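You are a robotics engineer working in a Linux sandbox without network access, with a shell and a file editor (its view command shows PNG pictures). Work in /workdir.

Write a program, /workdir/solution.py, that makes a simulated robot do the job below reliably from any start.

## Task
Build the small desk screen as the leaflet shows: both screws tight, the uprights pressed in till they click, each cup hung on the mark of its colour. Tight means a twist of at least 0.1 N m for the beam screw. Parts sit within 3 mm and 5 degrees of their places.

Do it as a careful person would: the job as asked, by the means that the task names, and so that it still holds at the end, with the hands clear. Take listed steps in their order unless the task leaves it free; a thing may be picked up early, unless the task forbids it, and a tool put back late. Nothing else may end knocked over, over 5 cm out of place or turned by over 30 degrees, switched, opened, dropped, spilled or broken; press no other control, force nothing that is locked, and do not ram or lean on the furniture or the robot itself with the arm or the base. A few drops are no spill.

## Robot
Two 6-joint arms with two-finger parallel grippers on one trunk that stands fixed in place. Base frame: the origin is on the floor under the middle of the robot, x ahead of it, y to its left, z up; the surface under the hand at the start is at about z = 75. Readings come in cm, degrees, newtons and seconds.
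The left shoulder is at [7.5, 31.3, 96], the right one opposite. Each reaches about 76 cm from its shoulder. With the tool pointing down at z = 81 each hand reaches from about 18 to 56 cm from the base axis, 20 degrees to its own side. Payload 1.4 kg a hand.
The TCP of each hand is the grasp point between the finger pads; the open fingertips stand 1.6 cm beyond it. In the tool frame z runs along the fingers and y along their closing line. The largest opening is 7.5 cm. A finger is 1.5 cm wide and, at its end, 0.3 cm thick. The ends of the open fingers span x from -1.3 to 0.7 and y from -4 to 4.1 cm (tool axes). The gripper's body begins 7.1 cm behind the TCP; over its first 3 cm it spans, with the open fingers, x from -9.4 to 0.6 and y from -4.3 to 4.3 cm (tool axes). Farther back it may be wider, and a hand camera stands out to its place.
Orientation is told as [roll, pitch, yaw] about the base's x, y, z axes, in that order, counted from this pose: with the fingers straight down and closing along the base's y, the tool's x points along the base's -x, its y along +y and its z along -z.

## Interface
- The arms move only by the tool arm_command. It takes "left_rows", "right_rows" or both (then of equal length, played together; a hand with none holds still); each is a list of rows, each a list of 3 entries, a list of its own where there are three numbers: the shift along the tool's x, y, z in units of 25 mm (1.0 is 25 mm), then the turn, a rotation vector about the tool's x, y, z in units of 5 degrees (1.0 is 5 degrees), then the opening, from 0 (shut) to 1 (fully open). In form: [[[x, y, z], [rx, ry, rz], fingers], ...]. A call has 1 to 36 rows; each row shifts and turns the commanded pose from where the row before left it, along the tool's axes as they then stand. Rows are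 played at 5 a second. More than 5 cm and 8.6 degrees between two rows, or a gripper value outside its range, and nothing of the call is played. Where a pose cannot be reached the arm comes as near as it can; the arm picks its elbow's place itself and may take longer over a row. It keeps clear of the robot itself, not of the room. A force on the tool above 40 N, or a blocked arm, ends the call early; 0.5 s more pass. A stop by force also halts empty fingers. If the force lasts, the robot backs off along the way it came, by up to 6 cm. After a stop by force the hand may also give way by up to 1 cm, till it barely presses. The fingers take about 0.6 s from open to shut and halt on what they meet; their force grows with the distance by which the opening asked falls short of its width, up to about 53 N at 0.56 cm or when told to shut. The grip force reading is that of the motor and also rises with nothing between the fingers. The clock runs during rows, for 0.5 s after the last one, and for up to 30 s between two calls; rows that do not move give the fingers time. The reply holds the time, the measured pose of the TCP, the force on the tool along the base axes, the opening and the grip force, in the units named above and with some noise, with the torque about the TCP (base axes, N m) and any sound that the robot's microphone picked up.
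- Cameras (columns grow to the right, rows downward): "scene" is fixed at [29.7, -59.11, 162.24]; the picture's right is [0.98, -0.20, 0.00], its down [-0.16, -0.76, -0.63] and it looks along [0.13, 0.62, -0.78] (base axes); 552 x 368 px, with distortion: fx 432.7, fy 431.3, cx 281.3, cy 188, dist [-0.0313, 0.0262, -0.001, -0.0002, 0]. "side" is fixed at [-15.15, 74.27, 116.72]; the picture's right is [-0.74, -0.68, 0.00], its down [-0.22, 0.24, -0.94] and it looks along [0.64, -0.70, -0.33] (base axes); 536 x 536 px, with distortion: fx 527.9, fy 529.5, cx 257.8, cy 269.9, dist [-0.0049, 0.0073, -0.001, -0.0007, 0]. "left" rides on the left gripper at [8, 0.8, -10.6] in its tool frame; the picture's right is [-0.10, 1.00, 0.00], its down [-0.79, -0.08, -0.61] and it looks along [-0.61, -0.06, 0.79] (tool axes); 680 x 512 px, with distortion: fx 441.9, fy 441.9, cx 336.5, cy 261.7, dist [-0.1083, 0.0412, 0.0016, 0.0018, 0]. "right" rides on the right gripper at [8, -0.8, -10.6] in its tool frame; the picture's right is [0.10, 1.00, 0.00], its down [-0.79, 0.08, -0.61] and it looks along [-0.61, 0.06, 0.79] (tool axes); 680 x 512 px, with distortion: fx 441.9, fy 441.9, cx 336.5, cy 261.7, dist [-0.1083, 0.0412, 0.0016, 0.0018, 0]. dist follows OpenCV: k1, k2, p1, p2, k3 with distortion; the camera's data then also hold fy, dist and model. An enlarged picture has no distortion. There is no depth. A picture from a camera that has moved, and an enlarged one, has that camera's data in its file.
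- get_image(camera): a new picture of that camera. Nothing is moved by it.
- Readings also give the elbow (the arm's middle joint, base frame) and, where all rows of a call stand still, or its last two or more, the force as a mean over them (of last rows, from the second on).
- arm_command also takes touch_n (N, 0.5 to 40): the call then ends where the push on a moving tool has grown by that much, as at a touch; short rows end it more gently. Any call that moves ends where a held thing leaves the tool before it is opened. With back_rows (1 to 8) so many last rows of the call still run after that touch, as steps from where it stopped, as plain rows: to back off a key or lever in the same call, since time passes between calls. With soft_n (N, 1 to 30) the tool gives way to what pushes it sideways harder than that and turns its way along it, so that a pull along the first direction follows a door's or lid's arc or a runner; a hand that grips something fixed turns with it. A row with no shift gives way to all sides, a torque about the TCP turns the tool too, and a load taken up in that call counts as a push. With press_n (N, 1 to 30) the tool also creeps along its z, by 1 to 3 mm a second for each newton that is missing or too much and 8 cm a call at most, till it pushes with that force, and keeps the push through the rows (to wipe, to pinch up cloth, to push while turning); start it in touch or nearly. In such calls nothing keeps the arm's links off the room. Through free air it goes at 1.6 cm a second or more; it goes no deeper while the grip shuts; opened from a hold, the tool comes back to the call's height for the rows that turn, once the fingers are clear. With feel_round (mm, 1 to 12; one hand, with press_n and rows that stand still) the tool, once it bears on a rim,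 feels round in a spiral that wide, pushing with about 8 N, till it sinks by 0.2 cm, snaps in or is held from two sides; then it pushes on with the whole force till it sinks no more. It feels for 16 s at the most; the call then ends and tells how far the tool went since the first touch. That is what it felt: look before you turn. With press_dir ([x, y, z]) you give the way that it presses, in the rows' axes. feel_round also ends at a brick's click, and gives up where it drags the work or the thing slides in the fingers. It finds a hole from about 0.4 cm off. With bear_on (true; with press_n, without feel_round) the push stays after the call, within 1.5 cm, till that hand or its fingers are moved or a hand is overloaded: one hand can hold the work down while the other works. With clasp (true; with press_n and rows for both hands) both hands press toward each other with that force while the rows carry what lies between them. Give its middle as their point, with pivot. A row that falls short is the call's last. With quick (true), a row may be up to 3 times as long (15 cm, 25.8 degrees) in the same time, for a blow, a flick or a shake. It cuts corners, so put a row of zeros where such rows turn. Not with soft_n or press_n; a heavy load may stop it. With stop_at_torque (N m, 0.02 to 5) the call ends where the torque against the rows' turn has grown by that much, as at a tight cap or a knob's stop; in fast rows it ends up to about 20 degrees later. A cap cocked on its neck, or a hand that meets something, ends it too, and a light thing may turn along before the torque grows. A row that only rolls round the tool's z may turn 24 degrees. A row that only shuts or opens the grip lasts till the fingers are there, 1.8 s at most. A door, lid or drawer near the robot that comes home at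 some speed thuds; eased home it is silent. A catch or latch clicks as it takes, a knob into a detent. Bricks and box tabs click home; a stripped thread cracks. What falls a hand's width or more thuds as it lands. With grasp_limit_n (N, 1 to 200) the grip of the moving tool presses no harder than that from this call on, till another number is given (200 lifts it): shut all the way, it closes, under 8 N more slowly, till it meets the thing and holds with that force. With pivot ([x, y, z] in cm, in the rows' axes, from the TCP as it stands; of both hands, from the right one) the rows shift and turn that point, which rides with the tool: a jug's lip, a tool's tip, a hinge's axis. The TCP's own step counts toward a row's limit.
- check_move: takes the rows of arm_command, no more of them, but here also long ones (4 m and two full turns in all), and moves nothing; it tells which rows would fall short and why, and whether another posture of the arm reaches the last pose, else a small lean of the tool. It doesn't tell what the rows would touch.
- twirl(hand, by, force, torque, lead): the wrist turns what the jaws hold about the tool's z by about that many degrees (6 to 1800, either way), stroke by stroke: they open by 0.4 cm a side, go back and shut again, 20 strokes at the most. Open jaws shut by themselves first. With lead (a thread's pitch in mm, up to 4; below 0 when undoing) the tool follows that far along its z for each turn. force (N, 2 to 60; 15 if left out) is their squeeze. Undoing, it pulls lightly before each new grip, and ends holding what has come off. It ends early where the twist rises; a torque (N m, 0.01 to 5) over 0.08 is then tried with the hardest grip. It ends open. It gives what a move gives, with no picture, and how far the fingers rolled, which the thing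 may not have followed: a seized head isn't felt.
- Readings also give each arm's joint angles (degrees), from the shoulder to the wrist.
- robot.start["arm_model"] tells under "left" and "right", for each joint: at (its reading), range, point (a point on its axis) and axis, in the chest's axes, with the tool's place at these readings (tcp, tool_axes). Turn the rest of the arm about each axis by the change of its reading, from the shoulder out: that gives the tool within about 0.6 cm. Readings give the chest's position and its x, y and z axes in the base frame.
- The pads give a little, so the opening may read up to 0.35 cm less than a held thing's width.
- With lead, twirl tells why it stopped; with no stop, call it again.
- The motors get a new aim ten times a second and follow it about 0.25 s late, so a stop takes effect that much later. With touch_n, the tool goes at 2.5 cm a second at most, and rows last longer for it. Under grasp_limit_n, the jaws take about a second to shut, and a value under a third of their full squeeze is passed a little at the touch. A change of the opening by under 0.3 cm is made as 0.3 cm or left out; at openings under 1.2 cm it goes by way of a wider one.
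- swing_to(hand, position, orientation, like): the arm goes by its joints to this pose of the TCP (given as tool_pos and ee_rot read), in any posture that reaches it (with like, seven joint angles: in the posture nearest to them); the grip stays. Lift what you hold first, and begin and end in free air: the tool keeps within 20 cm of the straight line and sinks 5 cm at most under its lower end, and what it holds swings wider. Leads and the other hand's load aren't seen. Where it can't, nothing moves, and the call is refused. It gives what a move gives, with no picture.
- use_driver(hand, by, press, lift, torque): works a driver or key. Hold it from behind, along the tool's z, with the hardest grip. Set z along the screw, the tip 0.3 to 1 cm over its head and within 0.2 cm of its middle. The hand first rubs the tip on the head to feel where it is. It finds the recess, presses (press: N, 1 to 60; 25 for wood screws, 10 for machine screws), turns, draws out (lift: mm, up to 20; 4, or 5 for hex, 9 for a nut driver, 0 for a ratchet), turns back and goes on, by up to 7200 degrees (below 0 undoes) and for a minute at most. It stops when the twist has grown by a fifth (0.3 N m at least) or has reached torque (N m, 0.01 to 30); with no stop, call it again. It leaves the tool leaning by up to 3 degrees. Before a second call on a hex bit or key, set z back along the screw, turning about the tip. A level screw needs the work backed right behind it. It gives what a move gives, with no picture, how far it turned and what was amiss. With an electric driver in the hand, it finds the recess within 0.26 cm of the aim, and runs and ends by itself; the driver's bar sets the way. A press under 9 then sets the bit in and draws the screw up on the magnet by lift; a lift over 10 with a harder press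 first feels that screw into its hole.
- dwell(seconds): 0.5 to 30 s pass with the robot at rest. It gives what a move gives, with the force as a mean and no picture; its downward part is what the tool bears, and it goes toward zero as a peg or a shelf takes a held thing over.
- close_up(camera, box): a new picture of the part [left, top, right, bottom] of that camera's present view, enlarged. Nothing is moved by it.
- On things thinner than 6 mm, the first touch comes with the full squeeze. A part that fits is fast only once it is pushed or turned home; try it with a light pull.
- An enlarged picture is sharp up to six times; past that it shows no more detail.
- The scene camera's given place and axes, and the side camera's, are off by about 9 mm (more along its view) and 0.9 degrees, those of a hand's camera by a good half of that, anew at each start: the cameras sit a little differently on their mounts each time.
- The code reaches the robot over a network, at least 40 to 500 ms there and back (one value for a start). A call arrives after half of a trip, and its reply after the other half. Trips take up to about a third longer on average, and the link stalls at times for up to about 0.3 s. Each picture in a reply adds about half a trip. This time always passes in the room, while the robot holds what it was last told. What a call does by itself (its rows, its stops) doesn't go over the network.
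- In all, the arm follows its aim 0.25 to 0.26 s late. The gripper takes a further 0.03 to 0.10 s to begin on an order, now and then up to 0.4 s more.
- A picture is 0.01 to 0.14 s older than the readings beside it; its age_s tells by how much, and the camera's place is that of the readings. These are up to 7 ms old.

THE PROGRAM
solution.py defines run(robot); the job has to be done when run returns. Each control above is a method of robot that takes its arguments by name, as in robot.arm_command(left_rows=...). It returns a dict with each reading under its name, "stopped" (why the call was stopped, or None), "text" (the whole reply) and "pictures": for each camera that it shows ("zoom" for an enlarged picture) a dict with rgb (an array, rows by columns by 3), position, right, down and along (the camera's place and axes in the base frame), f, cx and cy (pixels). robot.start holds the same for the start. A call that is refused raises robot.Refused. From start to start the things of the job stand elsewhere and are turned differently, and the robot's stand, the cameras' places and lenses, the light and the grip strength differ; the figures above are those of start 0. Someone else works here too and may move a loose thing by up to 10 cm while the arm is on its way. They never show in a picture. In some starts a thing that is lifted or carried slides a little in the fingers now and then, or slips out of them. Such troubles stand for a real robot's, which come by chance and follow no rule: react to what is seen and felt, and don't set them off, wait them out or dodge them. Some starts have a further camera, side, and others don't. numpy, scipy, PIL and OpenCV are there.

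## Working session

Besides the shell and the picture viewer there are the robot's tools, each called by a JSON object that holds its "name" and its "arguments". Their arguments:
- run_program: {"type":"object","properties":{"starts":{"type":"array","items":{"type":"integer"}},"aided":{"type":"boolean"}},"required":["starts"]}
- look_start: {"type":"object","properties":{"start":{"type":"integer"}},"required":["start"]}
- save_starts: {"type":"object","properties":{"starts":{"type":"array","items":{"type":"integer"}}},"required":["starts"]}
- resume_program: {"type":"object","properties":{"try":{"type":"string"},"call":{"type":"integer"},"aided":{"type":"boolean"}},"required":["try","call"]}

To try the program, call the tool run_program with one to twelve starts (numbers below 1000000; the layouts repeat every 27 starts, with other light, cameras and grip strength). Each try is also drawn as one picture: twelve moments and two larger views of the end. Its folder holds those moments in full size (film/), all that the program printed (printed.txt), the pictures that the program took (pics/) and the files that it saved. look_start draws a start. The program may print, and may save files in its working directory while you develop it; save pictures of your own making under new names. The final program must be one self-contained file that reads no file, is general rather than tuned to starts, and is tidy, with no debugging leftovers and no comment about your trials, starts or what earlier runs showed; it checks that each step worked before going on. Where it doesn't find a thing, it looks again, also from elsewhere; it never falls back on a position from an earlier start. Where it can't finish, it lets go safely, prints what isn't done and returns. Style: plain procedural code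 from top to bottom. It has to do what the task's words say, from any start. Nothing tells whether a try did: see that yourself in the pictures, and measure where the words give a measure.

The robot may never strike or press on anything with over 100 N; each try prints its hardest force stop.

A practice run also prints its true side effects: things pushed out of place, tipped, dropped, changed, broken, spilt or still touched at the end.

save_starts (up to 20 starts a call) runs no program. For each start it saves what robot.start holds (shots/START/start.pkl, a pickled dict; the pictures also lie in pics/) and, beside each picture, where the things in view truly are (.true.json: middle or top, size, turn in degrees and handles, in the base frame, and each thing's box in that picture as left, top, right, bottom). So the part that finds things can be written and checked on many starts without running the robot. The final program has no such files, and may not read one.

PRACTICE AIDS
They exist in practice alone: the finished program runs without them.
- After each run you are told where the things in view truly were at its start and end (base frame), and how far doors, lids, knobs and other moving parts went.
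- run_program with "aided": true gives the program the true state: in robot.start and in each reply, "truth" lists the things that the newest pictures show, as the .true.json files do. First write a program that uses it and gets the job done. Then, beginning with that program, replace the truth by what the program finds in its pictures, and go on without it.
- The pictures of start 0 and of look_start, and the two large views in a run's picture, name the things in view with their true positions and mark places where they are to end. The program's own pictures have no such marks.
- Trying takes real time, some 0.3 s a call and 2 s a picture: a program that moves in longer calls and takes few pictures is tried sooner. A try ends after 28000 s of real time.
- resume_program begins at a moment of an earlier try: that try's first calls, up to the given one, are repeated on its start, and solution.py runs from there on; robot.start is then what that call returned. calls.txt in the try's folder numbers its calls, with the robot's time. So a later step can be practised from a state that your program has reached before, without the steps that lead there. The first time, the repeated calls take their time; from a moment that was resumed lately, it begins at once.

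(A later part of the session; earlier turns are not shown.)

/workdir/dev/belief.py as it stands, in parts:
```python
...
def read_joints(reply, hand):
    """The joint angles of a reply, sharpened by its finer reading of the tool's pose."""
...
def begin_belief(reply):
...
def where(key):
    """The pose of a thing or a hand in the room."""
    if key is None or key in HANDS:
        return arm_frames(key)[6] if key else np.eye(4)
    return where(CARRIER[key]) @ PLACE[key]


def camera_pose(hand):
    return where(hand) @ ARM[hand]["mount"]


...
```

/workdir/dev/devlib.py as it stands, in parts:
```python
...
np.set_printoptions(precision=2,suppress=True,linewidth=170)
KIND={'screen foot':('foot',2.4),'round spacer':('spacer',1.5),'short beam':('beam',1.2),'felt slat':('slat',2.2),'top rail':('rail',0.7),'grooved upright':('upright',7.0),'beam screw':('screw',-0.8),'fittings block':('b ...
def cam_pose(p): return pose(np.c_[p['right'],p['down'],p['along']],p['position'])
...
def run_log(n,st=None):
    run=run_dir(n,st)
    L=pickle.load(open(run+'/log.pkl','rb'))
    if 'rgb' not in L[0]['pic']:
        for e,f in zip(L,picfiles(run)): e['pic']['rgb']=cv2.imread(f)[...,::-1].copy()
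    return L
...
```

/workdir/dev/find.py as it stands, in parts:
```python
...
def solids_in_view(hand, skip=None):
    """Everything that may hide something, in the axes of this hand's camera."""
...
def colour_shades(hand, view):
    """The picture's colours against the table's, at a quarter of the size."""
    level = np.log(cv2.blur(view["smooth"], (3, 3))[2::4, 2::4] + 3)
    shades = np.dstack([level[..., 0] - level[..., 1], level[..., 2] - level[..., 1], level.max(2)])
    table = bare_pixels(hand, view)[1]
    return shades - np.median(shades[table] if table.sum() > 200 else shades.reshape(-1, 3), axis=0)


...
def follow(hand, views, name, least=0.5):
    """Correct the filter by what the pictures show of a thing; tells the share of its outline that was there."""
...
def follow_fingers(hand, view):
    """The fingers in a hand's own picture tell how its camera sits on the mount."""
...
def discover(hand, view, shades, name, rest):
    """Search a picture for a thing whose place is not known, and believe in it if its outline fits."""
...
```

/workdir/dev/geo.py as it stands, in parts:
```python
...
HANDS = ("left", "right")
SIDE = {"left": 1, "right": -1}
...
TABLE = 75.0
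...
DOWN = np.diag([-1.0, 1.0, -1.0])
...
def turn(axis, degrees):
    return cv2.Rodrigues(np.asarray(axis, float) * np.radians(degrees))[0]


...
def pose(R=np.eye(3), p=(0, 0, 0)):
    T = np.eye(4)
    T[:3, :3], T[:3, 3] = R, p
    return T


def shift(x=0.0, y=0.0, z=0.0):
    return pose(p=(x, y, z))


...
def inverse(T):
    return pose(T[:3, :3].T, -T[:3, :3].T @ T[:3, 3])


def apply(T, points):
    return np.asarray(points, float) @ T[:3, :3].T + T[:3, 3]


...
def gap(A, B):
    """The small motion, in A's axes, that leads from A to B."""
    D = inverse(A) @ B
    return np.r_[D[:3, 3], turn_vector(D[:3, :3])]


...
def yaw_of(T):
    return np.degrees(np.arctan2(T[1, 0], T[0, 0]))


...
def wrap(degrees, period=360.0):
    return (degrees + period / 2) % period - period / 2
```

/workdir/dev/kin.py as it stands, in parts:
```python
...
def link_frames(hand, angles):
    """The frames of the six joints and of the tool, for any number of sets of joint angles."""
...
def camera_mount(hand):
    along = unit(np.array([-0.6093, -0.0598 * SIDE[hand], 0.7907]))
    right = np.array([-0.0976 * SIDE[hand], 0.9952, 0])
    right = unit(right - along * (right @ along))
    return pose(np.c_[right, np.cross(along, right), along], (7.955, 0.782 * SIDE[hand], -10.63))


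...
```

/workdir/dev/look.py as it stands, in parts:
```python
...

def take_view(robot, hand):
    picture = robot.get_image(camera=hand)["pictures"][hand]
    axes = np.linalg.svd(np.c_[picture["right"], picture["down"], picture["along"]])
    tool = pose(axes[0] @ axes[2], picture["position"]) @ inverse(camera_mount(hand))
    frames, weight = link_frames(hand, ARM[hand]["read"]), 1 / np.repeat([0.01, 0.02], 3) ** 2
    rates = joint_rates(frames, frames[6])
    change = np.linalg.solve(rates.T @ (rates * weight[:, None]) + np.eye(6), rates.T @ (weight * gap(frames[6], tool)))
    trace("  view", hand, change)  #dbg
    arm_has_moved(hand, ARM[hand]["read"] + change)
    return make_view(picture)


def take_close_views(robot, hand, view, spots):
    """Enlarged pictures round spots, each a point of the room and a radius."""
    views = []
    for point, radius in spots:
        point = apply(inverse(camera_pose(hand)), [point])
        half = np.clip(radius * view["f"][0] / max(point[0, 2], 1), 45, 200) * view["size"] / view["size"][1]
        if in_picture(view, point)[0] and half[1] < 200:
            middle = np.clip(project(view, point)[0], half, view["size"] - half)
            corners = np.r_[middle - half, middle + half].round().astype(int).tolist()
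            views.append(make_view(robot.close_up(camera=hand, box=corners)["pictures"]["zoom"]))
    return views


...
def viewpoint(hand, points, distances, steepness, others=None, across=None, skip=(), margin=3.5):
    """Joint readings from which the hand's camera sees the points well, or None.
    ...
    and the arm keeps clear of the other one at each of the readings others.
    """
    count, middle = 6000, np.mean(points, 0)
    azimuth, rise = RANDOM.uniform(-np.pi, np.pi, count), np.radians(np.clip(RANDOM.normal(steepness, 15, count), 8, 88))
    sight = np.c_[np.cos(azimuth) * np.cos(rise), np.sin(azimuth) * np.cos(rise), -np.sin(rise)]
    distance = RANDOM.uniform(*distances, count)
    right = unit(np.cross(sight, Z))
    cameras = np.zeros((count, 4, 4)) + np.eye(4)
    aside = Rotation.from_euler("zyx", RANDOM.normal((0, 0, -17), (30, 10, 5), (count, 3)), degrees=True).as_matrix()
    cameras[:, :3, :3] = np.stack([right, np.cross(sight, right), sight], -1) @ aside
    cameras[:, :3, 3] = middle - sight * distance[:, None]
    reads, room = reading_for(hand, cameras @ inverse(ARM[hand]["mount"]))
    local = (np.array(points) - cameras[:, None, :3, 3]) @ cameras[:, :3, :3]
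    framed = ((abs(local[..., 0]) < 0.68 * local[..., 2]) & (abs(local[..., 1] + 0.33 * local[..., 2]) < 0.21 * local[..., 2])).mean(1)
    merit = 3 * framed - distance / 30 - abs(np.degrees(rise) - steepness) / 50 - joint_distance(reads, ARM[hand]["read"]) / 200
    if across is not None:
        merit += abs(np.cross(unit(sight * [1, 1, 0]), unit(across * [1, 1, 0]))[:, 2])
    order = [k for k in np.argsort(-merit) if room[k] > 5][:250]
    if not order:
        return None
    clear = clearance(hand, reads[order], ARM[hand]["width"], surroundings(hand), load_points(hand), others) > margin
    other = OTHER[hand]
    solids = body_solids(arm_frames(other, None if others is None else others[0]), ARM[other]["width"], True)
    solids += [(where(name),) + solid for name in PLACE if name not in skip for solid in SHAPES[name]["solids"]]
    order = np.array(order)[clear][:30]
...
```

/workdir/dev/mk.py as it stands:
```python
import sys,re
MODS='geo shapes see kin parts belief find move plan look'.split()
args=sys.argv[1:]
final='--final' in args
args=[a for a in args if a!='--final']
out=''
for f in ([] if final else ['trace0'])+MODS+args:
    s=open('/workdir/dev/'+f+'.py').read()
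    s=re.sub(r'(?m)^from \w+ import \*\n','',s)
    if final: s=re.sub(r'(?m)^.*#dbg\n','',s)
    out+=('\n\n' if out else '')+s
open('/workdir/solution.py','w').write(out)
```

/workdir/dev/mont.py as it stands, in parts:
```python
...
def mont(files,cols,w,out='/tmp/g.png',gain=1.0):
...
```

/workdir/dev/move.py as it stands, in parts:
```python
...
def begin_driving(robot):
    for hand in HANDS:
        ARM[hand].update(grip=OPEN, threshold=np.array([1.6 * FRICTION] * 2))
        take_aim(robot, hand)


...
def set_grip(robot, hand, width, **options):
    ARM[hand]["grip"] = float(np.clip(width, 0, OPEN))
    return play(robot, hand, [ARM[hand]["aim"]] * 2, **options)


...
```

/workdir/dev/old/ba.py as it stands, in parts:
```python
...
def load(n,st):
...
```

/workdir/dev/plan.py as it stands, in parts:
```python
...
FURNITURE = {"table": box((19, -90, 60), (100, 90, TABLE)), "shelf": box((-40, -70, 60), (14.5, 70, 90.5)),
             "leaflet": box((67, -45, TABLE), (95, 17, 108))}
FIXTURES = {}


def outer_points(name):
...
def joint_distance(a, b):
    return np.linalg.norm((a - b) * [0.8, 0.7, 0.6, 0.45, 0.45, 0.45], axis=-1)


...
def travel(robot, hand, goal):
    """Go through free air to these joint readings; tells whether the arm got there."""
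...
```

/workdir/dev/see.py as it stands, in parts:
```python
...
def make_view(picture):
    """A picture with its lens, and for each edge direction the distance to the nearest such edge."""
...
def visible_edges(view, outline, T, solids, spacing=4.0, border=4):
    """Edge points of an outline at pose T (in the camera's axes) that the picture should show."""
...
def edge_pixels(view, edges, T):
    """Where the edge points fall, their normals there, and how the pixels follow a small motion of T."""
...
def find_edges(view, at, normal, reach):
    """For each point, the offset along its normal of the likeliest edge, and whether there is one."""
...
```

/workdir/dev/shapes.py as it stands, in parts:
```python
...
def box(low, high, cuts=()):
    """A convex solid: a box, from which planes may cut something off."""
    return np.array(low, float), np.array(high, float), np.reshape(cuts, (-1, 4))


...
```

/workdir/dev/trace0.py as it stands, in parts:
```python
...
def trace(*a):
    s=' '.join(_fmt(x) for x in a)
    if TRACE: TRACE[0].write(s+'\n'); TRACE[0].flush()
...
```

```bash
cd /workdir/dev
python3 - <<'EOF'
s=open('plan.py').read()
s=s.replace('''             "leaflet":''','''             "trunk": box((-40, -15, 60), (9, 15, 150)), "leaflet":''')
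s=s.replace('''FIXTURES = {}
''','''FIXTURES = {}
HOME = np.array([0, 0, 105, 65, 0, 0])
''')
open('plan.py','w').write(s)
s=open('look.py').read()
s=s.replace('''    merit = 3 * framed - distance / 30 - abs(np.degrees(rise) - steepness) / 50 - joint_distance(reads, ARM[hand]["read"]) / 200
''','''    merit = 3 * framed - distance / 30 - abs(np.degrees(rise) - steepness) / 50
    merit -= (joint_distance(reads, ARM[hand]["read"]) + joint_distance(reads, HOME)) / 150
''')
open('look.py','w').write(s)
EOF
cat > survey.py <<'EOF'
from look import *
# ---------------------------------------------------------------- the first look round

REST_HEIGHT = {"foot": 0, "beam": 0, "rail": 0, "pen": 0, "note": 0, "clip": 0, "teal slat": 0.6, "beige slat": 0.6, "brown slat": 0.6,
               "spacer 1": 0, "spacer 2": 0, "upright 1": 3, "upright 2": 3, "block": 0}
ZONES = [("left", 58, 5), ("right", 52, -20), ("left", 60, 33), ("right", 36, -14), ("left", 36, 30), ("right", 56, 0), ("left", 48, 32)]


def search_view(hand, view, wanted):
    """Follow the known things in a picture and look for the wanted ones."""
    for name in list(PLACE):
        follow(hand, [view], name)
    shades = colour_shades(hand, view)
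    for name in wanted:
        if name not in PLACE:
            discover(hand, view, shades, name, shift(z=TABLE + REST_HEIGHT[name]))
    show(hand, [view])  #dbg


def go_home(robot, hand):
    return travel(robot, hand, HOME + [25 * SIDE[hand], 0, 0, 0, 0, 0])


def survey(robot):
    """Look the table over from above until every large part has been found."""
    FIXTURES["unseen"] = (np.eye(4), [box((24, -60, TABLE), (80, 60, 93.5))])
    for hand in HANDS:
        set_grip(robot, hand, 5)
    for turn_number, (hand, x, y) in enumerate(3 * ZONES):
        if turn_number >= len(ZONES) and all(name in PLACE for name in REST_HEIGHT):
            break
        goal = viewpoint(hand, [(x + a, y + b, TABLE) for a in (-9, 0, 9) for b in (-18, 0, 18)], (32, 55), 55, margin=2.5)
        if goal is not None and travel(robot, hand, goal):
            view = take_view(robot, hand)
            keep_view(hand)  #dbg
            if turn_number < len(ZONES):
                follow_fingers(hand, view)
            search_view(hand, view, REST_HEIGHT)
    del FIXTURES["unseen"]
    return all(name in PLACE for name in REST_HEIGHT)
EOF
cat > devrun.py <<'EOF'
from survey import *
import pickle,time as _time,os,copy,traceback
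DEV={'n':0,'t':0,'truth':{},'views':[],'pic':None,'draw':True,'log':[]}
KIND={'screen foot':('foot',2.4),'round spacer':('spacer',1.5),'short beam':('beam',1.2),'felt slat':('slat',2.2),'top rail':('rail',0.7),'grooved upright':('upright',7.0),'beam screw':('screw',-0.8),'fittings block':('block',1.1),'pen cup':('pen',4.4),'clip cup':('clip',2.7),'note cup':('note',3.4)}
class Proxy:
    def __init__(s,r): s.r=r; s.start=r.start; s.Refused=r.Refused
    def __getattr__(s,n):
        def f(**k):
            DEV['n']+=1
            r=getattr(s.r,n)(**k); DEV['t']=r.get('time',DEV['t'])
            if r.get('truth'): DEV['truth']=r['truth']
            if r.get('pictures'): DEV['pic']=(DEV['n'],{kk:v for kk,v in list(r['pictures'].values())[0].items() if kk!='rgb'})
            extra=[l for l in r['text'].split('\n') if not l.startswith(('time','left_','right_','chest','left joints','right joints','truth'))]
            if extra and n not in('get_image','close_up'): trace('REPLY',DEV['n'],n,' | '.join(extra)[:600])
            DEV['reply']=r
            DEV['log'].append((DEV['n'],n,{a:b for a,b in k.items() if 'rows' not in a},{a:b for a,b in r.items() if a not in('pictures','text','truth')},{h:ARM[h].get('aim') for h in ARM}))
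            return r
        return f
def keep_view(hand): DEV['views'].append((hand,{h:(ARM[h]['read'].copy(),ARM[h]['width']) for h in HANDS},DEV['pic']))
def overlay(hand,view):
    im=view['smooth']; im=(255*(np.clip(im/np.percentile(im,99.5),0,1))**0.7).astype(np.uint8)[...,::-1].copy()
    Ci=inverse(camera_pose(hand))
    for name in PLACE:
        T=Ci@where(name); e=visible_edges(view,SHAPES[name],T,[],spacing=7)
        if len(e['local'])==0: continue
        e=visible_edges(view,SHAPES[name],T,solids_in_view(hand,name),spacing=7)
        if len(e['local'])==0: continue
        at,n,_,_=edge_pixels(view,e,T); off,there,_=find_edges(view,at,n,2)
        for p,ok in zip(at,there&(abs(off)<1.3)): cv2.circle(im,(int(p[0]*8),int(p[1]*8)),7,(0,255,0) if ok else (0,0,255),-1,cv2.LINE_AA,3)
    return im
def show(hand,views):
    trace('  SHOW',DEV['n']-len(views)+1,hand,len(views),'t',DEV['t'])
    if DEV['draw']:
        for i,v in enumerate(views): cv2.imwrite(f"ov_{DEV['n']-len(views)+1+i:04d}_{hand}.jpg",overlay(hand,v))
def against_truth(things=None):
    things=things or DEV['truth']; things=things.get('things',things) if isinstance(things,dict) else things
    out=[]
    for name in PLACE:
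        T=where(name); best=None
        for t in things:
            if t['name'] in KIND and KIND[t['name']][0] in name.split():
                d=apply(T,(0,0,KIND[t['name']][1]))-t['centre']
                if best is None or np.linalg.norm(d)<np.linalg.norm(best[0]): best=(d,wrap(yaw_of(T)-t['yaw'],SHAPES[name]['period'] or 1e-3),t['tilt'])
        if best: out.append((name,)+best)
    return out
STATE=['ARM','PLACE','CARRIER','FIXTURES','WEIGHT','NOTES']
def checkpoint(tag):
    trace('CHECKPOINT',tag,'call',DEV['n'],'t',DEV['t'],'cpu',_time.process_time())
    pickle.dump(({k:globals()[k] for k in STATE if k in globals()},COVER,DEV['n']),open(f'cp_{tag}.pkl','wb'))
def restore(path):
    st,cov,DEV['n']=pickle.load(open(path,'rb')); COVER[:]=cov
    for k,v in st.items(): globals()[k].clear(); globals()[k].update(v)
def harness(robot,body):
    TRACE.append(open('trace.txt','w')); robot=Proxy(robot); cv2.setNumThreads(1)
    try: body(robot)
    except Exception: trace(traceback.format_exc()); print(traceback.format_exc()[-700:])
    finally:
        pickle.dump((DEV['views'],DEV['log']),open('log.pkl','wb')); trace('END calls',DEV['n'],'t',DEV['t'],'cpu',_time.process_time())
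EOF
cat > x1.py <<'EOF'
def body(robot):
    begin_belief(robot.start); begin_driving(robot)
    ZONES[:]=ZONES
    REST_HEIGHT2=dict(REST_HEIGHT)
    ok=survey(robot)
    print(ok,[n for n in REST_HEIGHT if n not in PLACE], os.getcwd(), os.path.exists('/workdir/dev/x1.py'))
    checkpoint('survey')
def run(robot): harness(robot,body)
EOF
sed -i "s/^MODS=.*/MODS='geo shapes see kin parts belief find move plan look survey'.split()/" mk.py
python3 mk.py devrun x1
```

```text
(no output)
```

{"name": "run_program", "arguments": {"starts": [0], "aided": true}}

```text
start 0: the program ran to its end; ended at 78 s after 33 calls; force stops 0; side effects: none; picture: runs/013_start0/film.png
truly, at the start (base frame, cm): screen foot middle [61.5, 7.0, 77.4], turned -90.0 degrees; round spacer middle [72.6, 31.4, 76.5], turned -164.0 degrees; round spacer middle [63.0, 36.4, 76.5], turned -167.0 degrees; short beam middle [42.4, -13.1, 76.2], turned -84.0 degrees; felt slat middle [34.7, 29.9, 77.8], turned -92.0 degrees; felt slat middle [38.5, 29.8, 77.8], turned -92.0 degrees; felt slat middle [30.9, 30.0, 77.8], turned -92.0 degrees; top rail middle [33.5, -12.7, 75.7], turned -92.0 degrees; pen cup middle [53.1, -14.9, 79.4], turned -84.0 degrees; clip cup middle [52.9, -22.1, 77.7], turned -92.0 degrees; note cup middle [52.6, -33.1, 78.4], turned -83.0 degrees; beam screw middle [49.5, 32.5, 77.2], turned 172.0 degrees; grooved upright middle [53.8, 41.5, 84.5], turned -98.0 degrees; beam screw middle [49.0, 28.5, 77.2], turned 172.0 degrees; grooved upright middle [53.0, 35.5, 84.5], turned -98.0 degrees; slat rest middle [34.7, 29.9, 76.0], turned -92.0 degrees
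truly, at the end (base frame, cm): screen foot middle [61.5, 7.0, 77.4], turned -90.0 degrees; round spacer middle [72.6, 31.4, 76.5], turned -164.0 degrees; round spacer middle [63.0, 36.4, 76.5], turned -167.0 degrees; short beam middle [42.4, -13.1, 76.2], turned -84.0 degrees; felt slat middle [34.7, 29.9, 77.8], turned -92.0 degrees; felt slat middle [38.5, 29.8, 77.8], turned -92.0 degrees; felt slat middle [30.9, 30.0, 77.8], turned -92.0 degrees; top rail middle [33.5, -12.7, 75.7], turned -92.0 degrees; pen cup middle [53.1, -14.9, 79.4], turned -84.0 degrees; clip cup middle [52.9, -22.1, 77.7], turned -92.0 degrees; note cup middle [52.6, -33.1, 78.4], turned -83.0 degrees; beam screw middle [49.5, 32.5, 77.2], turned 172.0 degrees; grooved upright middle [53.8, 41.5, 84.5], turned -98.0 degrees; beam screw middle [49.0, 28.5, 77.2], turned 172.0 degrees; grooved upright middle [53.0, 35.5, 84.5], turned -98.0 degrees; cross screwdriver middle [62.3, -23.4, 76.5], turned -104.0 degrees
True [] /workdir/runs/013_start0 True
```

```bash
cd /workdir/runs/013_start0; cut -c1-170 trace.txt | grep -v "   follow" | head -120; cd /workdir/dev; python3 -c "
import mont,glob
mont.mont(sorted(glob.glob('/workdir/runs/013_start0/ov_*.jpg')),3,600)"
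```

```text
  viewpoint left [58.00 5.00 75.00] 17 [31.34 14.27 119.37] -0.54 0.78
  travel left [-56.38 -16.54 118.64 46.89 34.54 -110.92] corners 2
  track left 31 miss [-0.03 -0.39 -0.07 0.39 -0.33 0.41]
  view left [-0.15 -0.12 -0.01 0.24 -0.02 0.14]
   fingers left 202 0.98 1.98 [0.36 0.15 -0.20 0.08 0.19 0.12]
   likely foot 0.87 ([61.63 6.03 -89.60] [61.63 5.97 90.67])
   discover foot [61.63 6.03] -89.60 159 193 0.93 0.40
   discover foot [61.63 5.97] 90.67 157 193 0.83 0.63
   likely beam 0.78 ([41.89 -13.44 -84.56])
   discover beam [41.89 -13.44] -84.56 147 179 0.89 0.07
   likely rail 0.33 ([50.00 -24.64 -90.47] [51.83 -24.67 -82.34] [52.88 -26.97 -82.27])
   discover rail [50.00 -24.64] -90.47 108 142 0.41 7.82
   discover rail [51.83 -24.67] -82.34 94 133 0.44 15.33
   discover rail [52.88 -26.97] -82.27 93 133 0.42 9.14
   likely pen 0.74 ([52.52 -15.12 -85.04] [50.56 -13.92 15.83])
   discover pen [52.52 -15.12] -85.04 102 102 0.80 0.07
   discover pen [50.56 -13.92] 15.83 98 98 0.45 2.42
   likely note 0.47 ([50.08 -30.67 20.09] [50.99 -31.42 -83.19])
   discover note [50.08 -30.67] 20.09 37 85 0.44 3.85
   discover note [50.99 -31.42] -83.19 51 84 0.82 0.78
   likely clip 0.50 ([51.06 -22.64 -76.32] [49.64 -20.41 14.35])
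   discover clip [51.06 -22.64] -76.32 27 94 0.87 6.51
   discover clip [49.64 -20.41] 14.35 52 93 0.50 2.55
   likely teal slat 0.41 ([30.76 34.88 -91.74] [30.88 32.98 -92.29] [30.55 28.84 88.42])
   discover teal slat [30.76 34.88] -91.74 54 114 1.00 0.05
   discover teal slat [30.88 32.98] -92.29 52 117 1.00 0.05
   discover teal slat [30.55 28.84] 88.42 52 124 1.00 0.06
   likely beige slat 0.60 ([65.63 -10.08 91.42] [65.66 -11.63 -90.12] [65.61 -8.35 91.09])
   discover beige slat [65.63 -10.08] 91.42 102 141 0.77 0.09
   discover beige slat [65.66 -11.63] -90.12 102 141 0.78 0.44
   discover beige slat [65.61 -8.35] 91.09 102 141 0.77 0.37
   likely brown slat 0.53 ([34.62 32.08 -93.22] [34.40 27.94 86.71] [34.06 20.55 86.91])
   discover brown slat [34.62 32.08] -93.22 90 166 0.98 0.42
   discover brown slat [34.40 27.94] 86.71 105 167 0.99 2.68
   discover brown slat [34.06 20.55] 86.91 161 204 0.57 0.73
   likely spacer 1 0.37 ([69.22 -22.52 100.88] [69.71 -28.16 71.92] [31.82 -26.59 114.68])
   discover spacer 1 [69.22 -22.52] 100.88 23 27 0.55 1.52
   discover spacer 1 [69.71 -28.16] 71.92 13 25 0.30 17.98
   discover spacer 1 [31.82 -26.59] 114.68 31 37 0.38 0.01
   likely spacer 2 0.37 ([69.44 -27.36 86.43] [69.29 -22.54 -125.97] [31.79 -26.61 -53.04])
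   discover spacer 2 [69.44 -27.36] 86.43 24 29 0.51 2.02
   discover spacer 2 [69.29 -22.54] -125.97 24 29 0.60 1.34
   discover spacer 2 [31.79 -26.61] -53.04 31 36 0.31 0.00
   likely upright 1 0.50 ([32.62 5.65 -10.63] [32.30 4.70 -83.27] [32.84 6.20 23.73])
   discover upright 1 [32.62 5.65] -10.63 93 101 0.31 0.69
   discover upright 1 [32.30 4.70] -83.27 82 80 0.37 0.57
   discover upright 1 [32.84 6.20] 23.73 37 78 0.16 2.11
   likely upright 2 0.49 ([32.75 5.17 -10.22] [32.51 4.74 -84.50] [32.89 6.09 17.44])
   discover upright 2 [32.75 5.17] -10.22 93 101 0.32 0.40
   discover upright 2 [32.51 4.74] -84.50 80 80 0.35 1.49
   discover upright 2 [32.89 6.09] 17.44 67 75 0.36 0.73
   likely block 0.70 ([50.98 34.83 -98.74])
   discover block [50.98 34.83] -98.74 70 100 0.87 0.01
  SHOW 7 left 1 t 13.70
  viewpoint right [52.00 -20.00 75.00] 26 [35.68 -45.50 119.52] -1.29 0.67
  travel right [-49.06 10.35 94.81 79.01 50.10 -90.76] corners 2
  track right 21 miss [0.07 0.11 0.28 -0.19 -0.76 0.07]
  view right [-0.11 0.18 -0.33 0.25 -0.07 0.02]
   fingers right 210 0.98 4.47 [-0.21 -0.45 0.22 0.21 0.25 0.32]
   likely rail 0.97 ([33.06 -12.98 -93.04])
   discover rail [33.06 -12.98] -93.04 161 170 0.99 1.38
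   likely clip 0.70 ([52.11 -23.11 -91.88] [50.38 -25.00 -169.95] [50.51 -24.25 169.80])
   discover clip [52.11 -23.11] -91.88 88 88 0.88 0.20
   discover clip [50.38 -25.00] -169.95 84 84 0.50 2.88
   discover clip [50.51 -24.25] 169.80 85 85 0.59 2.63
   likely spacer 1 0.34 ([56.27 -55.41 -93.55])
   discover spacer 1 [56.27 -55.41] -93.55 32 34 0.30 5.02
   likely spacer 2 0.38 ([56.85 -55.61 -104.29])
   discover spacer 2 [56.85 -55.61] -104.29 32 32 0.31 4.20
   likely upright 1 0.34 ([20.03 -31.39 -139.02] [20.29 -31.90 73.01] [19.42 -29.66 104.88])
   discover upright 1 [20.03 -31.39] -139.02 76 95 0.44 1.90
   discover upright 1 [20.29 -31.90] 73.01 98 124 0.23 0.03
   discover upright 1 [19.42 -29.66] 104.88 20 114 0.65 16.66
   likely upright 2 0.33 ([20.21 -31.49 41.15] [19.24 -29.43 114.17] [20.10 -30.02 -87.03])
   discover upright 2 [20.21 -31.49] 41.15 85 117 0.40 0.14
   discover upright 2 [19.24 -29.43] 114.17 55 120 0.04 5.08
   discover upright 2 [20.10 -30.02] -87.03 22 115 0.50 18.47
  SHOW 9 right 1 t 24.10
  viewpoint left [60.00 33.00 75.00] 48 [42.31 10.06 113.79] -0.62 0.78
  travel left [-44.94 18.35 100.65 42.89 52.83 -104.53] corners 2
  track left 12 miss [-0.05 -0.22 0.16 -0.08 -0.83 -0.38]
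  view left [-0.06 -0.11 0.12 0.10 -0.06 0.03]
   fingers left 202 0.96 0.09 [0.38 0.16 -0.20 0.12 0.14 0.12]
   likely spacer 1 0.98 ([62.78 35.78 39.74] [72.44 30.94 40.15])
   discover spacer 1 [62.78 35.78] 39.74 36 36 0.97 0.03
   discover spacer 1 [72.44 30.94] 40.15 36 37 0.95 0.02
   likely spacer 2 0.97 ([72.34 30.57 -139.31])
   discover spacer 2 [72.34 30.57] -139.31 37 37 0.97 0.01
   likely upright 1 0.63 ([53.94 42.75 -97.40] [55.77 43.13 47.90] [54.75 40.98 43.75])
   discover upright 1 [53.94 42.75] -97.40 83 117 0.78 0.92
   discover upright 1 [55.77 43.13] 47.90 87 117 0.74 2.87
   discover upright 1 [54.75 40.98] 43.75 92 116 0.84 5.02
   likely upright 2 0.50 ([53.46 42.43 94.25] [54.46 45.18 67.60] [53.50 42.19 67.22])
   discover upright 2 [53.46 42.43] 94.25 37 117 0.97 6.16
   discover upright 2 [54.46 45.18] 67.60 15 96 1.00 0.23
   discover upright 2 [53.50 42.19] 67.22 18 98 0.94 0.22
  SHOW 11 left 1 t 29.40
  viewpoint right [36.00 -14.00 75.00] 12 [41.31 -43.37 114.65] -0.88 0.56
  travel right [-40.45 15.04 99.08 77.39 55.07 -111.04] corners 2
  track right 6 miss [-0.08 -0.09 0.07 -0.11 -0.67 0.22]
  view right [-0.08 0.14 -0.25 0.14 -0.06 -0.06]
   fingers right 210 0.99 0.68 [-0.21 -0.45 0.23 0.23 0.24 0.30]
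   likely upright 2 0.25 ([22.45 -15.06 -140.87] [22.62 -17.81 97.01] [22.48 -17.26 154.03])
   discover upright 2 [22.45 -15.06] -140.87 97 97 0.35 0.65
   discover upright 2 [22.62 -17.81] 97.01 91 115 0.31 1.80
   discover upright 2 [22.48 -17.26] 154.03 98 116 0.24 2.41
  SHOW 13 right 1 t 33.00
  viewpoint left [36.00 30.00 75.00] 9 [30.44 23.01 121.01] -0.70 0.67
  travel left [-45.42 -24.11 115.51 74.04 34.39 -105.51] corners 2
  track left 13 miss [0.14 -0.43 -0.14 -0.16 0.29 -0.07]
  view left [-0.09 -0.02 -0.01 0.10 -0.07 0.08]
   fingers left 202 0.96 0.08 [0.37 0.16 -0.19 0.14 0.17 0.13]
   likely upright 2 0.49 ([19.62 21.85 88.77] [20.25 19.21 -265.05])
   discover upright 2 [19.62 21.85] 88.77 44 77 0.48 0.10
   discover upright 2 [20.25 19.21] 94.95 16 72 0.81 1.44
  SHOW 15 left 1 t 37.50
  viewpoint right [56.00 0.00 75.00] 26 [44.02 -26.73 116.40] -0.92 0.67
  travel right [-13.62 16.27 99.89 56.47 63.28 -111.87] corners 2
  track right 10 miss [-0.12 -0.15 0.27 0.31 -0.78 -0.14]
  view right [-0.15 0.12 -0.27 0.37 0.01 0.16]
```

View /tmp/g.png

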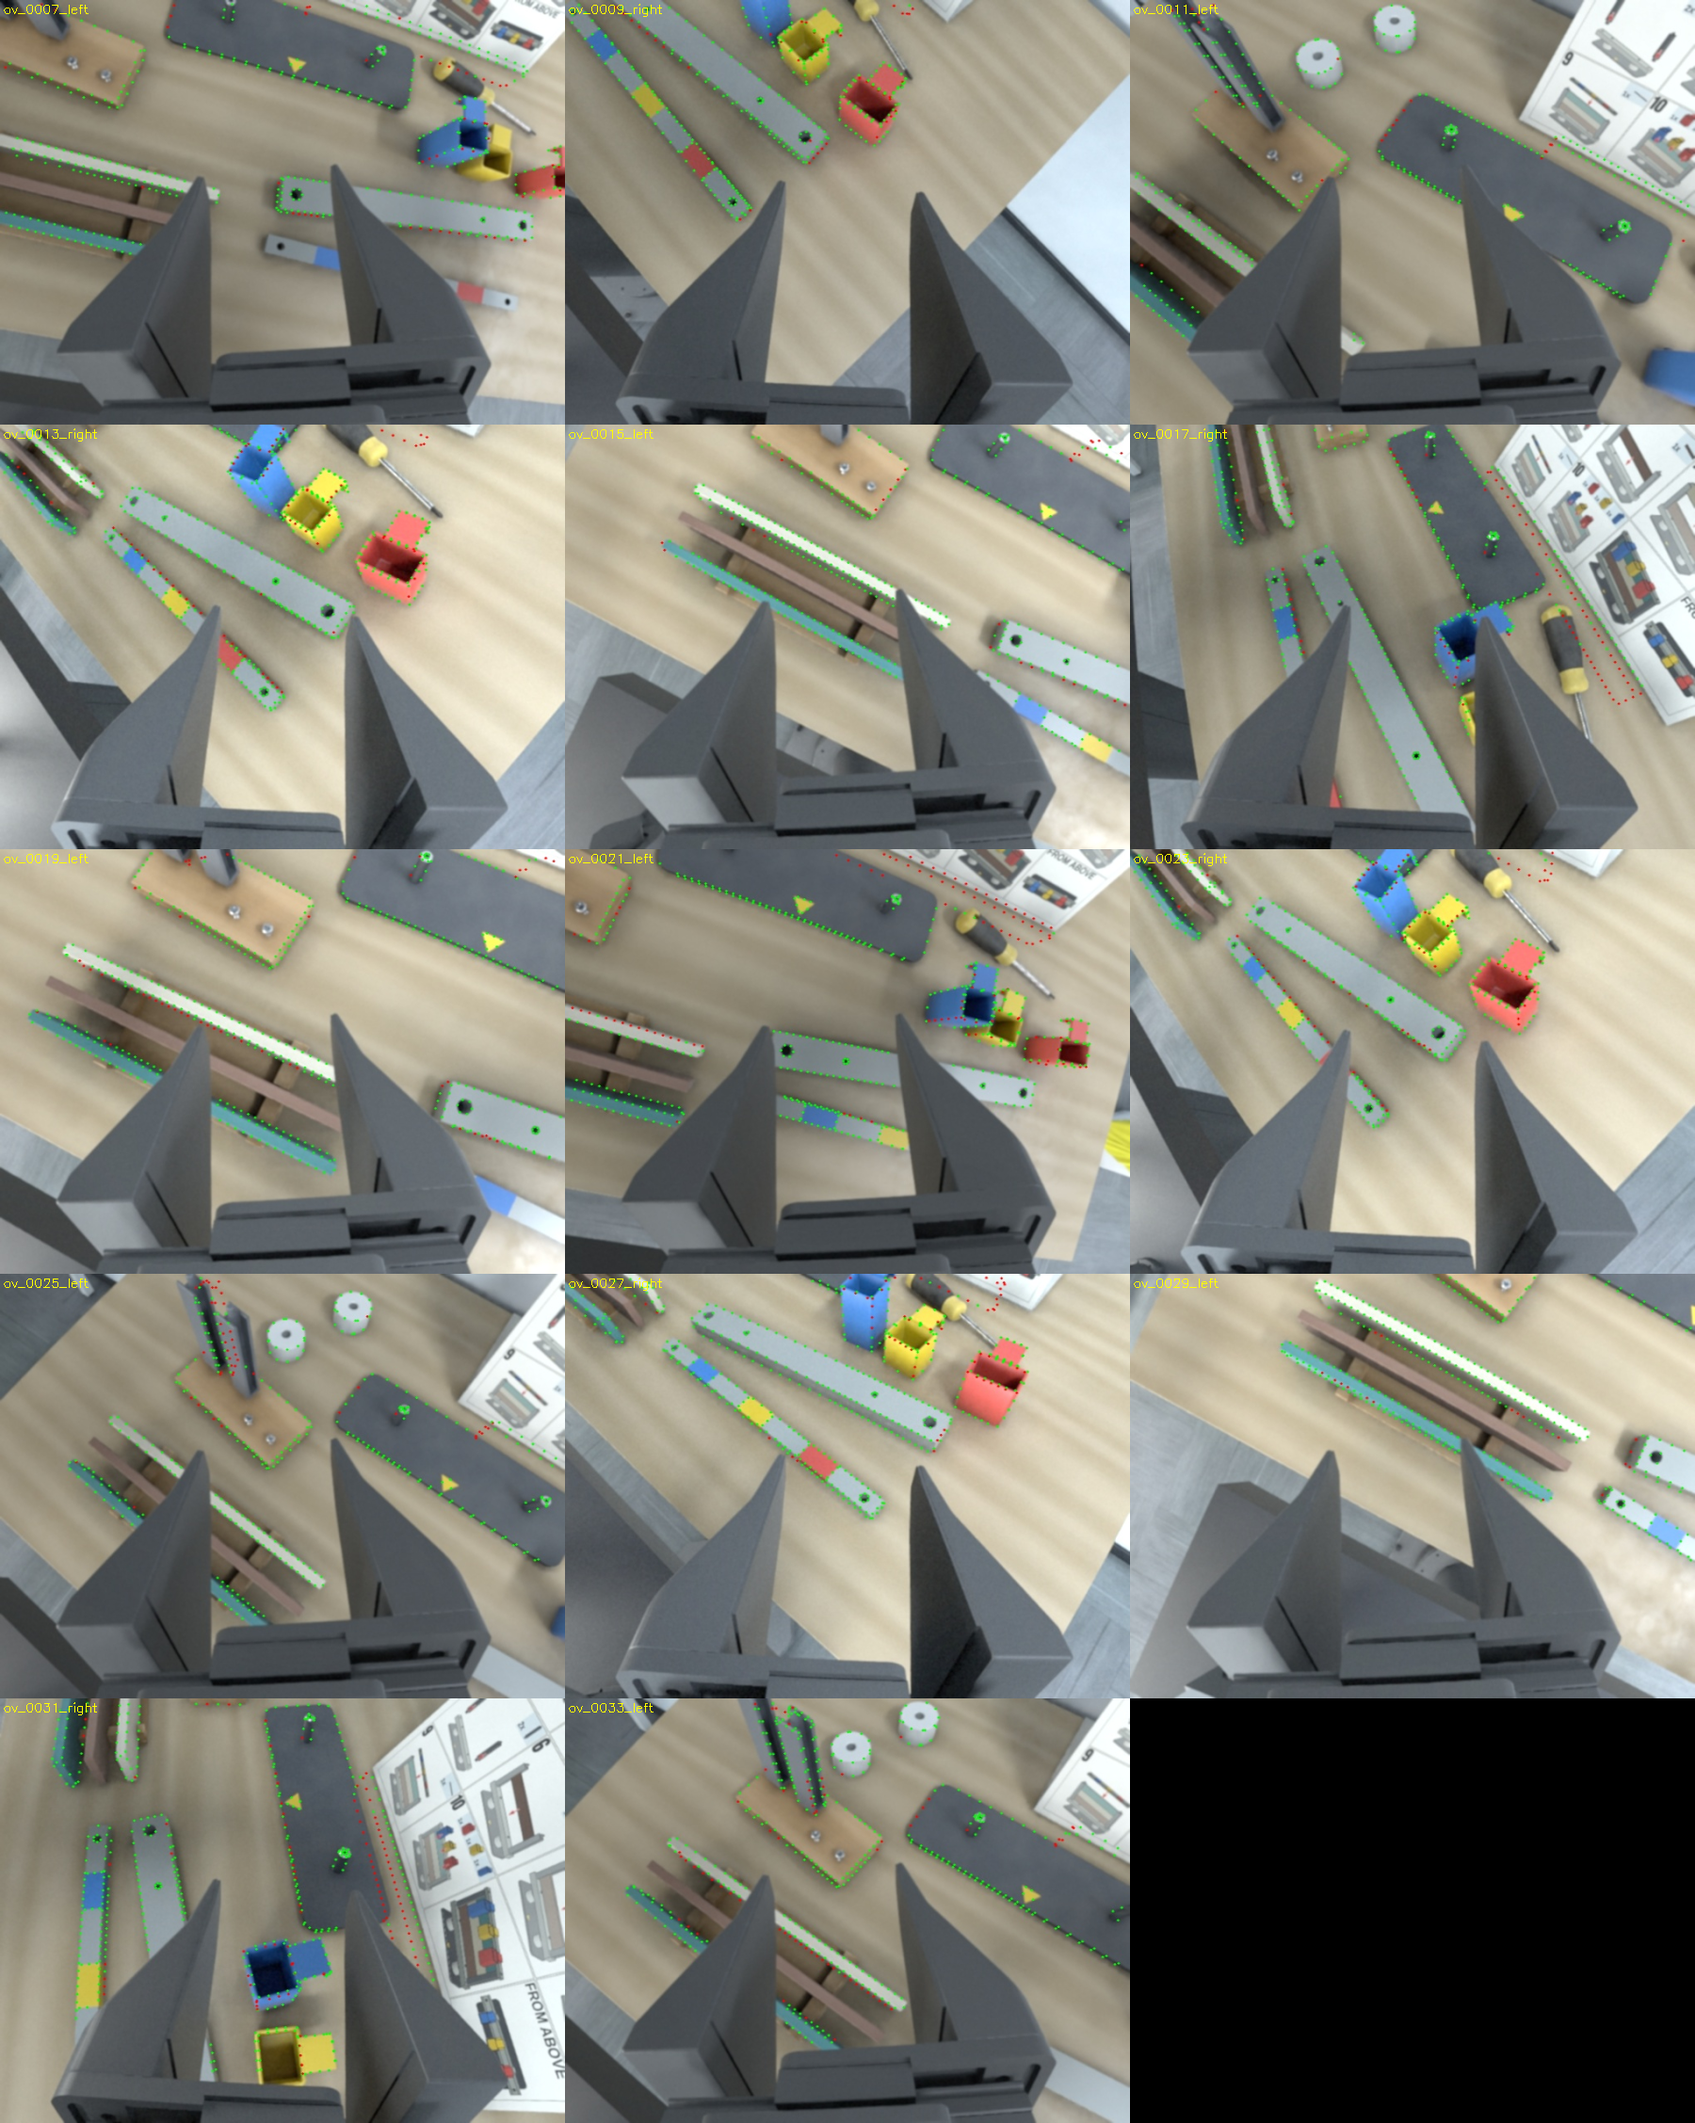

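```bash
cd /workdir/dev; cat > t2.py <<'EOF'
from survey import *
import pickle
np.set_printoptions(precision=3,suppress=True,linewidth=170)
V,L=pickle.load(open('/workdir/runs/013_start0/log.pkl','rb'))
L={e[0]:e for e in L}
print(L[7][3].keys())
for hand,_,(n,pic) in V[:7]:
    for m in(n-1,n):
        r=L[m][3]
        if hand+'_ee_rot' not in r: continue
        roll,pitch,yaw=r[hand+'_ee_rot']; tool=pose(turn(Z, yaw) @ turn(Y, pitch) @ turn(X, roll) @ DOWN, r[hand + "_tool_pos"])
        q, side = r[hand + "_joint angles"], SIDE[hand]
        a = np.array([-side * q[0], q[1], q[3], q[4], side * (q[5] - 90), side * q[6]])
        C=pose(np.c_[pic['right'],pic['down'],pic['along']],pic['position'])
        print(hand,m,a,'fk',gap(link_frames(hand,a)[6],tool),'cam',gap(tool@camera_mount(hand),C))
EOF
python3 t2.py
```

```text
dict_keys(['stopped', 'taken'])
left 6 [ -56.4  -16.9  118.6   47.3   34.2 -110.5] fk [ 0.03   0.024 -0.029 -0.103  0.039 -0.021] cam [-0.015  0.072 -0.021 -0.112 -0.019  0.008]
right 8 [-49.   10.5  95.1  78.8  49.3 -90.7] fk [ 0.037 -0.022 -0.017  0.013  0.077 -0.048] cam [ 0.1    0.042 -0.041 -0.102 -0.07   0.126]
left 10 [ -45.    18.1  100.8   42.8   52.  -104.9] fk [-0.027 -0.008  0.023  0.064 -0.002  0.07 ] cam [-0.038  0.043 -0.008 -0.089 -0.025  0.087]
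right 12 [ -40.5   14.9   99.2   77.3   54.4 -110.8] fk [ 0.011  0.056 -0.013  0.043 -0.029  0.041] cam [ 0.059  0.034 -0.05   0.008  0.026  0.177]
left 14 [ -45.3  -24.5  115.4   73.9   34.7 -105.6] fk [ 0.026 -0.001 -0.018 -0.106 -0.031 -0.098] cam [ 0.012  0.041  0.015 -0.053 -0.048  0.023]
right 16 [ -13.7   16.1  100.2   56.8   62.5 -112. ] fk [ 0.009  0.044 -0.029 -0.055  0.009 -0.023] cam [ 0.06   0.06  -0.083  0.005 -0.037  0.112]
left 18 [ -44.5  -10.4  127.9   46.3   40.  -111.6] fk [-0.012 -0.021  0.019 -0.     0.02   0.006] cam [-0.001  0.03  -0.016 -0.083 -0.057  0.08 ]
```

```bash
cd /workdir/dev; cat > t2.py <<'EOF'
from survey import *
import pickle
np.set_printoptions(precision=3,suppress=True,linewidth=170)
for hand in HANDS:
  D=[]
  for s in range(20):
    r=pickle.load(open(f'/workdir/shots/{s}/start.pkl','rb')); pic=r['pictures'][hand]
    C=pose(np.c_[pic['right'],pic['down'],pic['along']],pic['position'])
    D.append(gap(link_frames(hand,read_joints(r,hand))[6]@camera_mount(hand),C))
  print(hand,np.mean(D,0),np.std(D,0),D[0])
from devlib import run_log
for st in(0,1):
  L=run_log(9,st)
  for hand in HANDS:
    D=[gap(link_frames(hand,read_joints(e['read'],hand))[6]@camera_mount(hand),pose(np.c_[e['pic']['right'],e['pic']['down'],e['pic']['along']],e['pic']['position'])) for e in L if e['cam']==hand]
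    print(hand,np.mean(D,0),np.std(D,0))
V,L=pickle.load(open('/workdir/runs/013_start0/log.pkl','rb'))
L={e[0]:e for e in L}
for hand,_,(n,pic) in V[:8]:
    print(hand,read_joints(L[n+1][3],hand)-read_joints(L[n-1][3],hand),L[n][3])
EOF
python3 t2.py
```

```text
left [-0.007  0.005  0.013  0.016 -0.003  0.001] [0.032 0.031 0.036 0.058 0.052 0.058] [-0.009 -0.03  -0.023  0.106 -0.082  0.074]
right [-0.007  0.002 -0.013  0.011 -0.012  0.014] [0.067 0.06  0.048 0.056 0.042 0.059] [-0.109  0.045  0.003  0.097 -0.072  0.047]
left [-0.01 -0.01 -0.02  0.06 -0.06  0.03] [0.02 0.02 0.02 0.06 0.05 0.05]
right [-0.06  0.01 -0.02  0.06 -0.04  0.09] [0.03 0.07 0.05 0.04 0.06 0.04]
left [-0.03 -0.01  0.   -0.04  0.07 -0.06] [0.02 0.03 0.02 0.06 0.06 0.04]
right [-0.05  0.03  0.03 -0.03  0.04 -0.08] [0.06 0.07 0.04 0.04 0.05 0.03]
left [-0.02 -0.01  0.1  -0.07  0.   -0.02] {'stopped': None, 'taken': ''}
right [ 0.01 -0.   -0.11  0.08 -0.    0.01] {'stopped': None, 'taken': ''}
left [-0.01 -0.   -0.01  0.    0.   -0.  ] {'stopped': None, 'taken': ''}
right [ 0.    0.01 -0.05  0.01  0.01  0.02] {'stopped': None, 'taken': ''}
left [ 0.    0.04 -0.04  0.03 -0.    0.1 ] {'stopped': None, 'taken': ''}
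right [-0.01  0.01 -0.05  0.02  0.02  0.01] {'stopped': None, 'taken': ''}
left [ -5.12  14.81 -33.89   5.32 -16.01   2.39] {'stopped': None, 'taken': ''}
left [-0.   -0.01 -0.01  0.    0.   -0.  ] {'stopped': None, 'taken': ''}
```

```bash
cd /workdir/dev
python3 - <<'EOF'
s=open('look.py').read()
a=s.index('def take_view'); b=s.index('def take_close_views')
s=s[:a]+'''def take_view(robot, hand):
    return make_view(robot.get_image(camera=hand)["pictures"][hand])


'''+s[b:]
s=s.replace('''    framed = ((abs(local[..., 0]) < 0.68 * local[..., 2]) & (abs(local[..., 1] + 0.33 * local[..., 2]) < 0.21 * local[..., 2])).mean(1)
''','''    u, v = abs(local[..., 0]) / np.maximum(local[..., 2], 1), local[..., 1] / np.maximum(local[..., 2], 1)
    framed = ((u < 0.7) & (abs(v) < 0.54) & ((v < -0.16) | (u > 0.22 + 0.8 * v + ARM[hand]["width"] / 26))).mean(1)
''')
s=s.replace("RANDOM.normal((0, 0, -17), (30, 10, 5)","RANDOM.normal((0, 0, -17), (30, 14, 6)")
open('look.py','w').write(s)
EOF
cat > x1.py <<'EOF'
def body(robot):
    begin_belief(robot.start); begin_driving(robot); DEV['draw']=False
    FIXTURES["unseen"] = (np.eye(4), [box((24, -60, TABLE), (80, 60, 93.5))])
    for hand in HANDS:
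        set_grip(robot, hand, 5); take_view(robot,hand); keep_view(hand); set_grip(robot, hand, 0.5)
    for hand,x,y in 2*[("left", 58, 5), ("right", 36, -14), ("left", 60, 33), ("right", 52, -20), ("left", 35, 30)]:
        goal = viewpoint(hand, [(x + a, y + b, TABLE+2) for a in (-9, 0, 9) for b in (-21, 0, 21)], (32, 60), 55, margin=2.5)
        if goal is not None and travel(robot, hand, goal):
            take_view(robot, hand); keep_view(hand)
def run(robot): harness(robot,body)
EOF
python3 mk.py devrun x1
```

```text
(no output)
```

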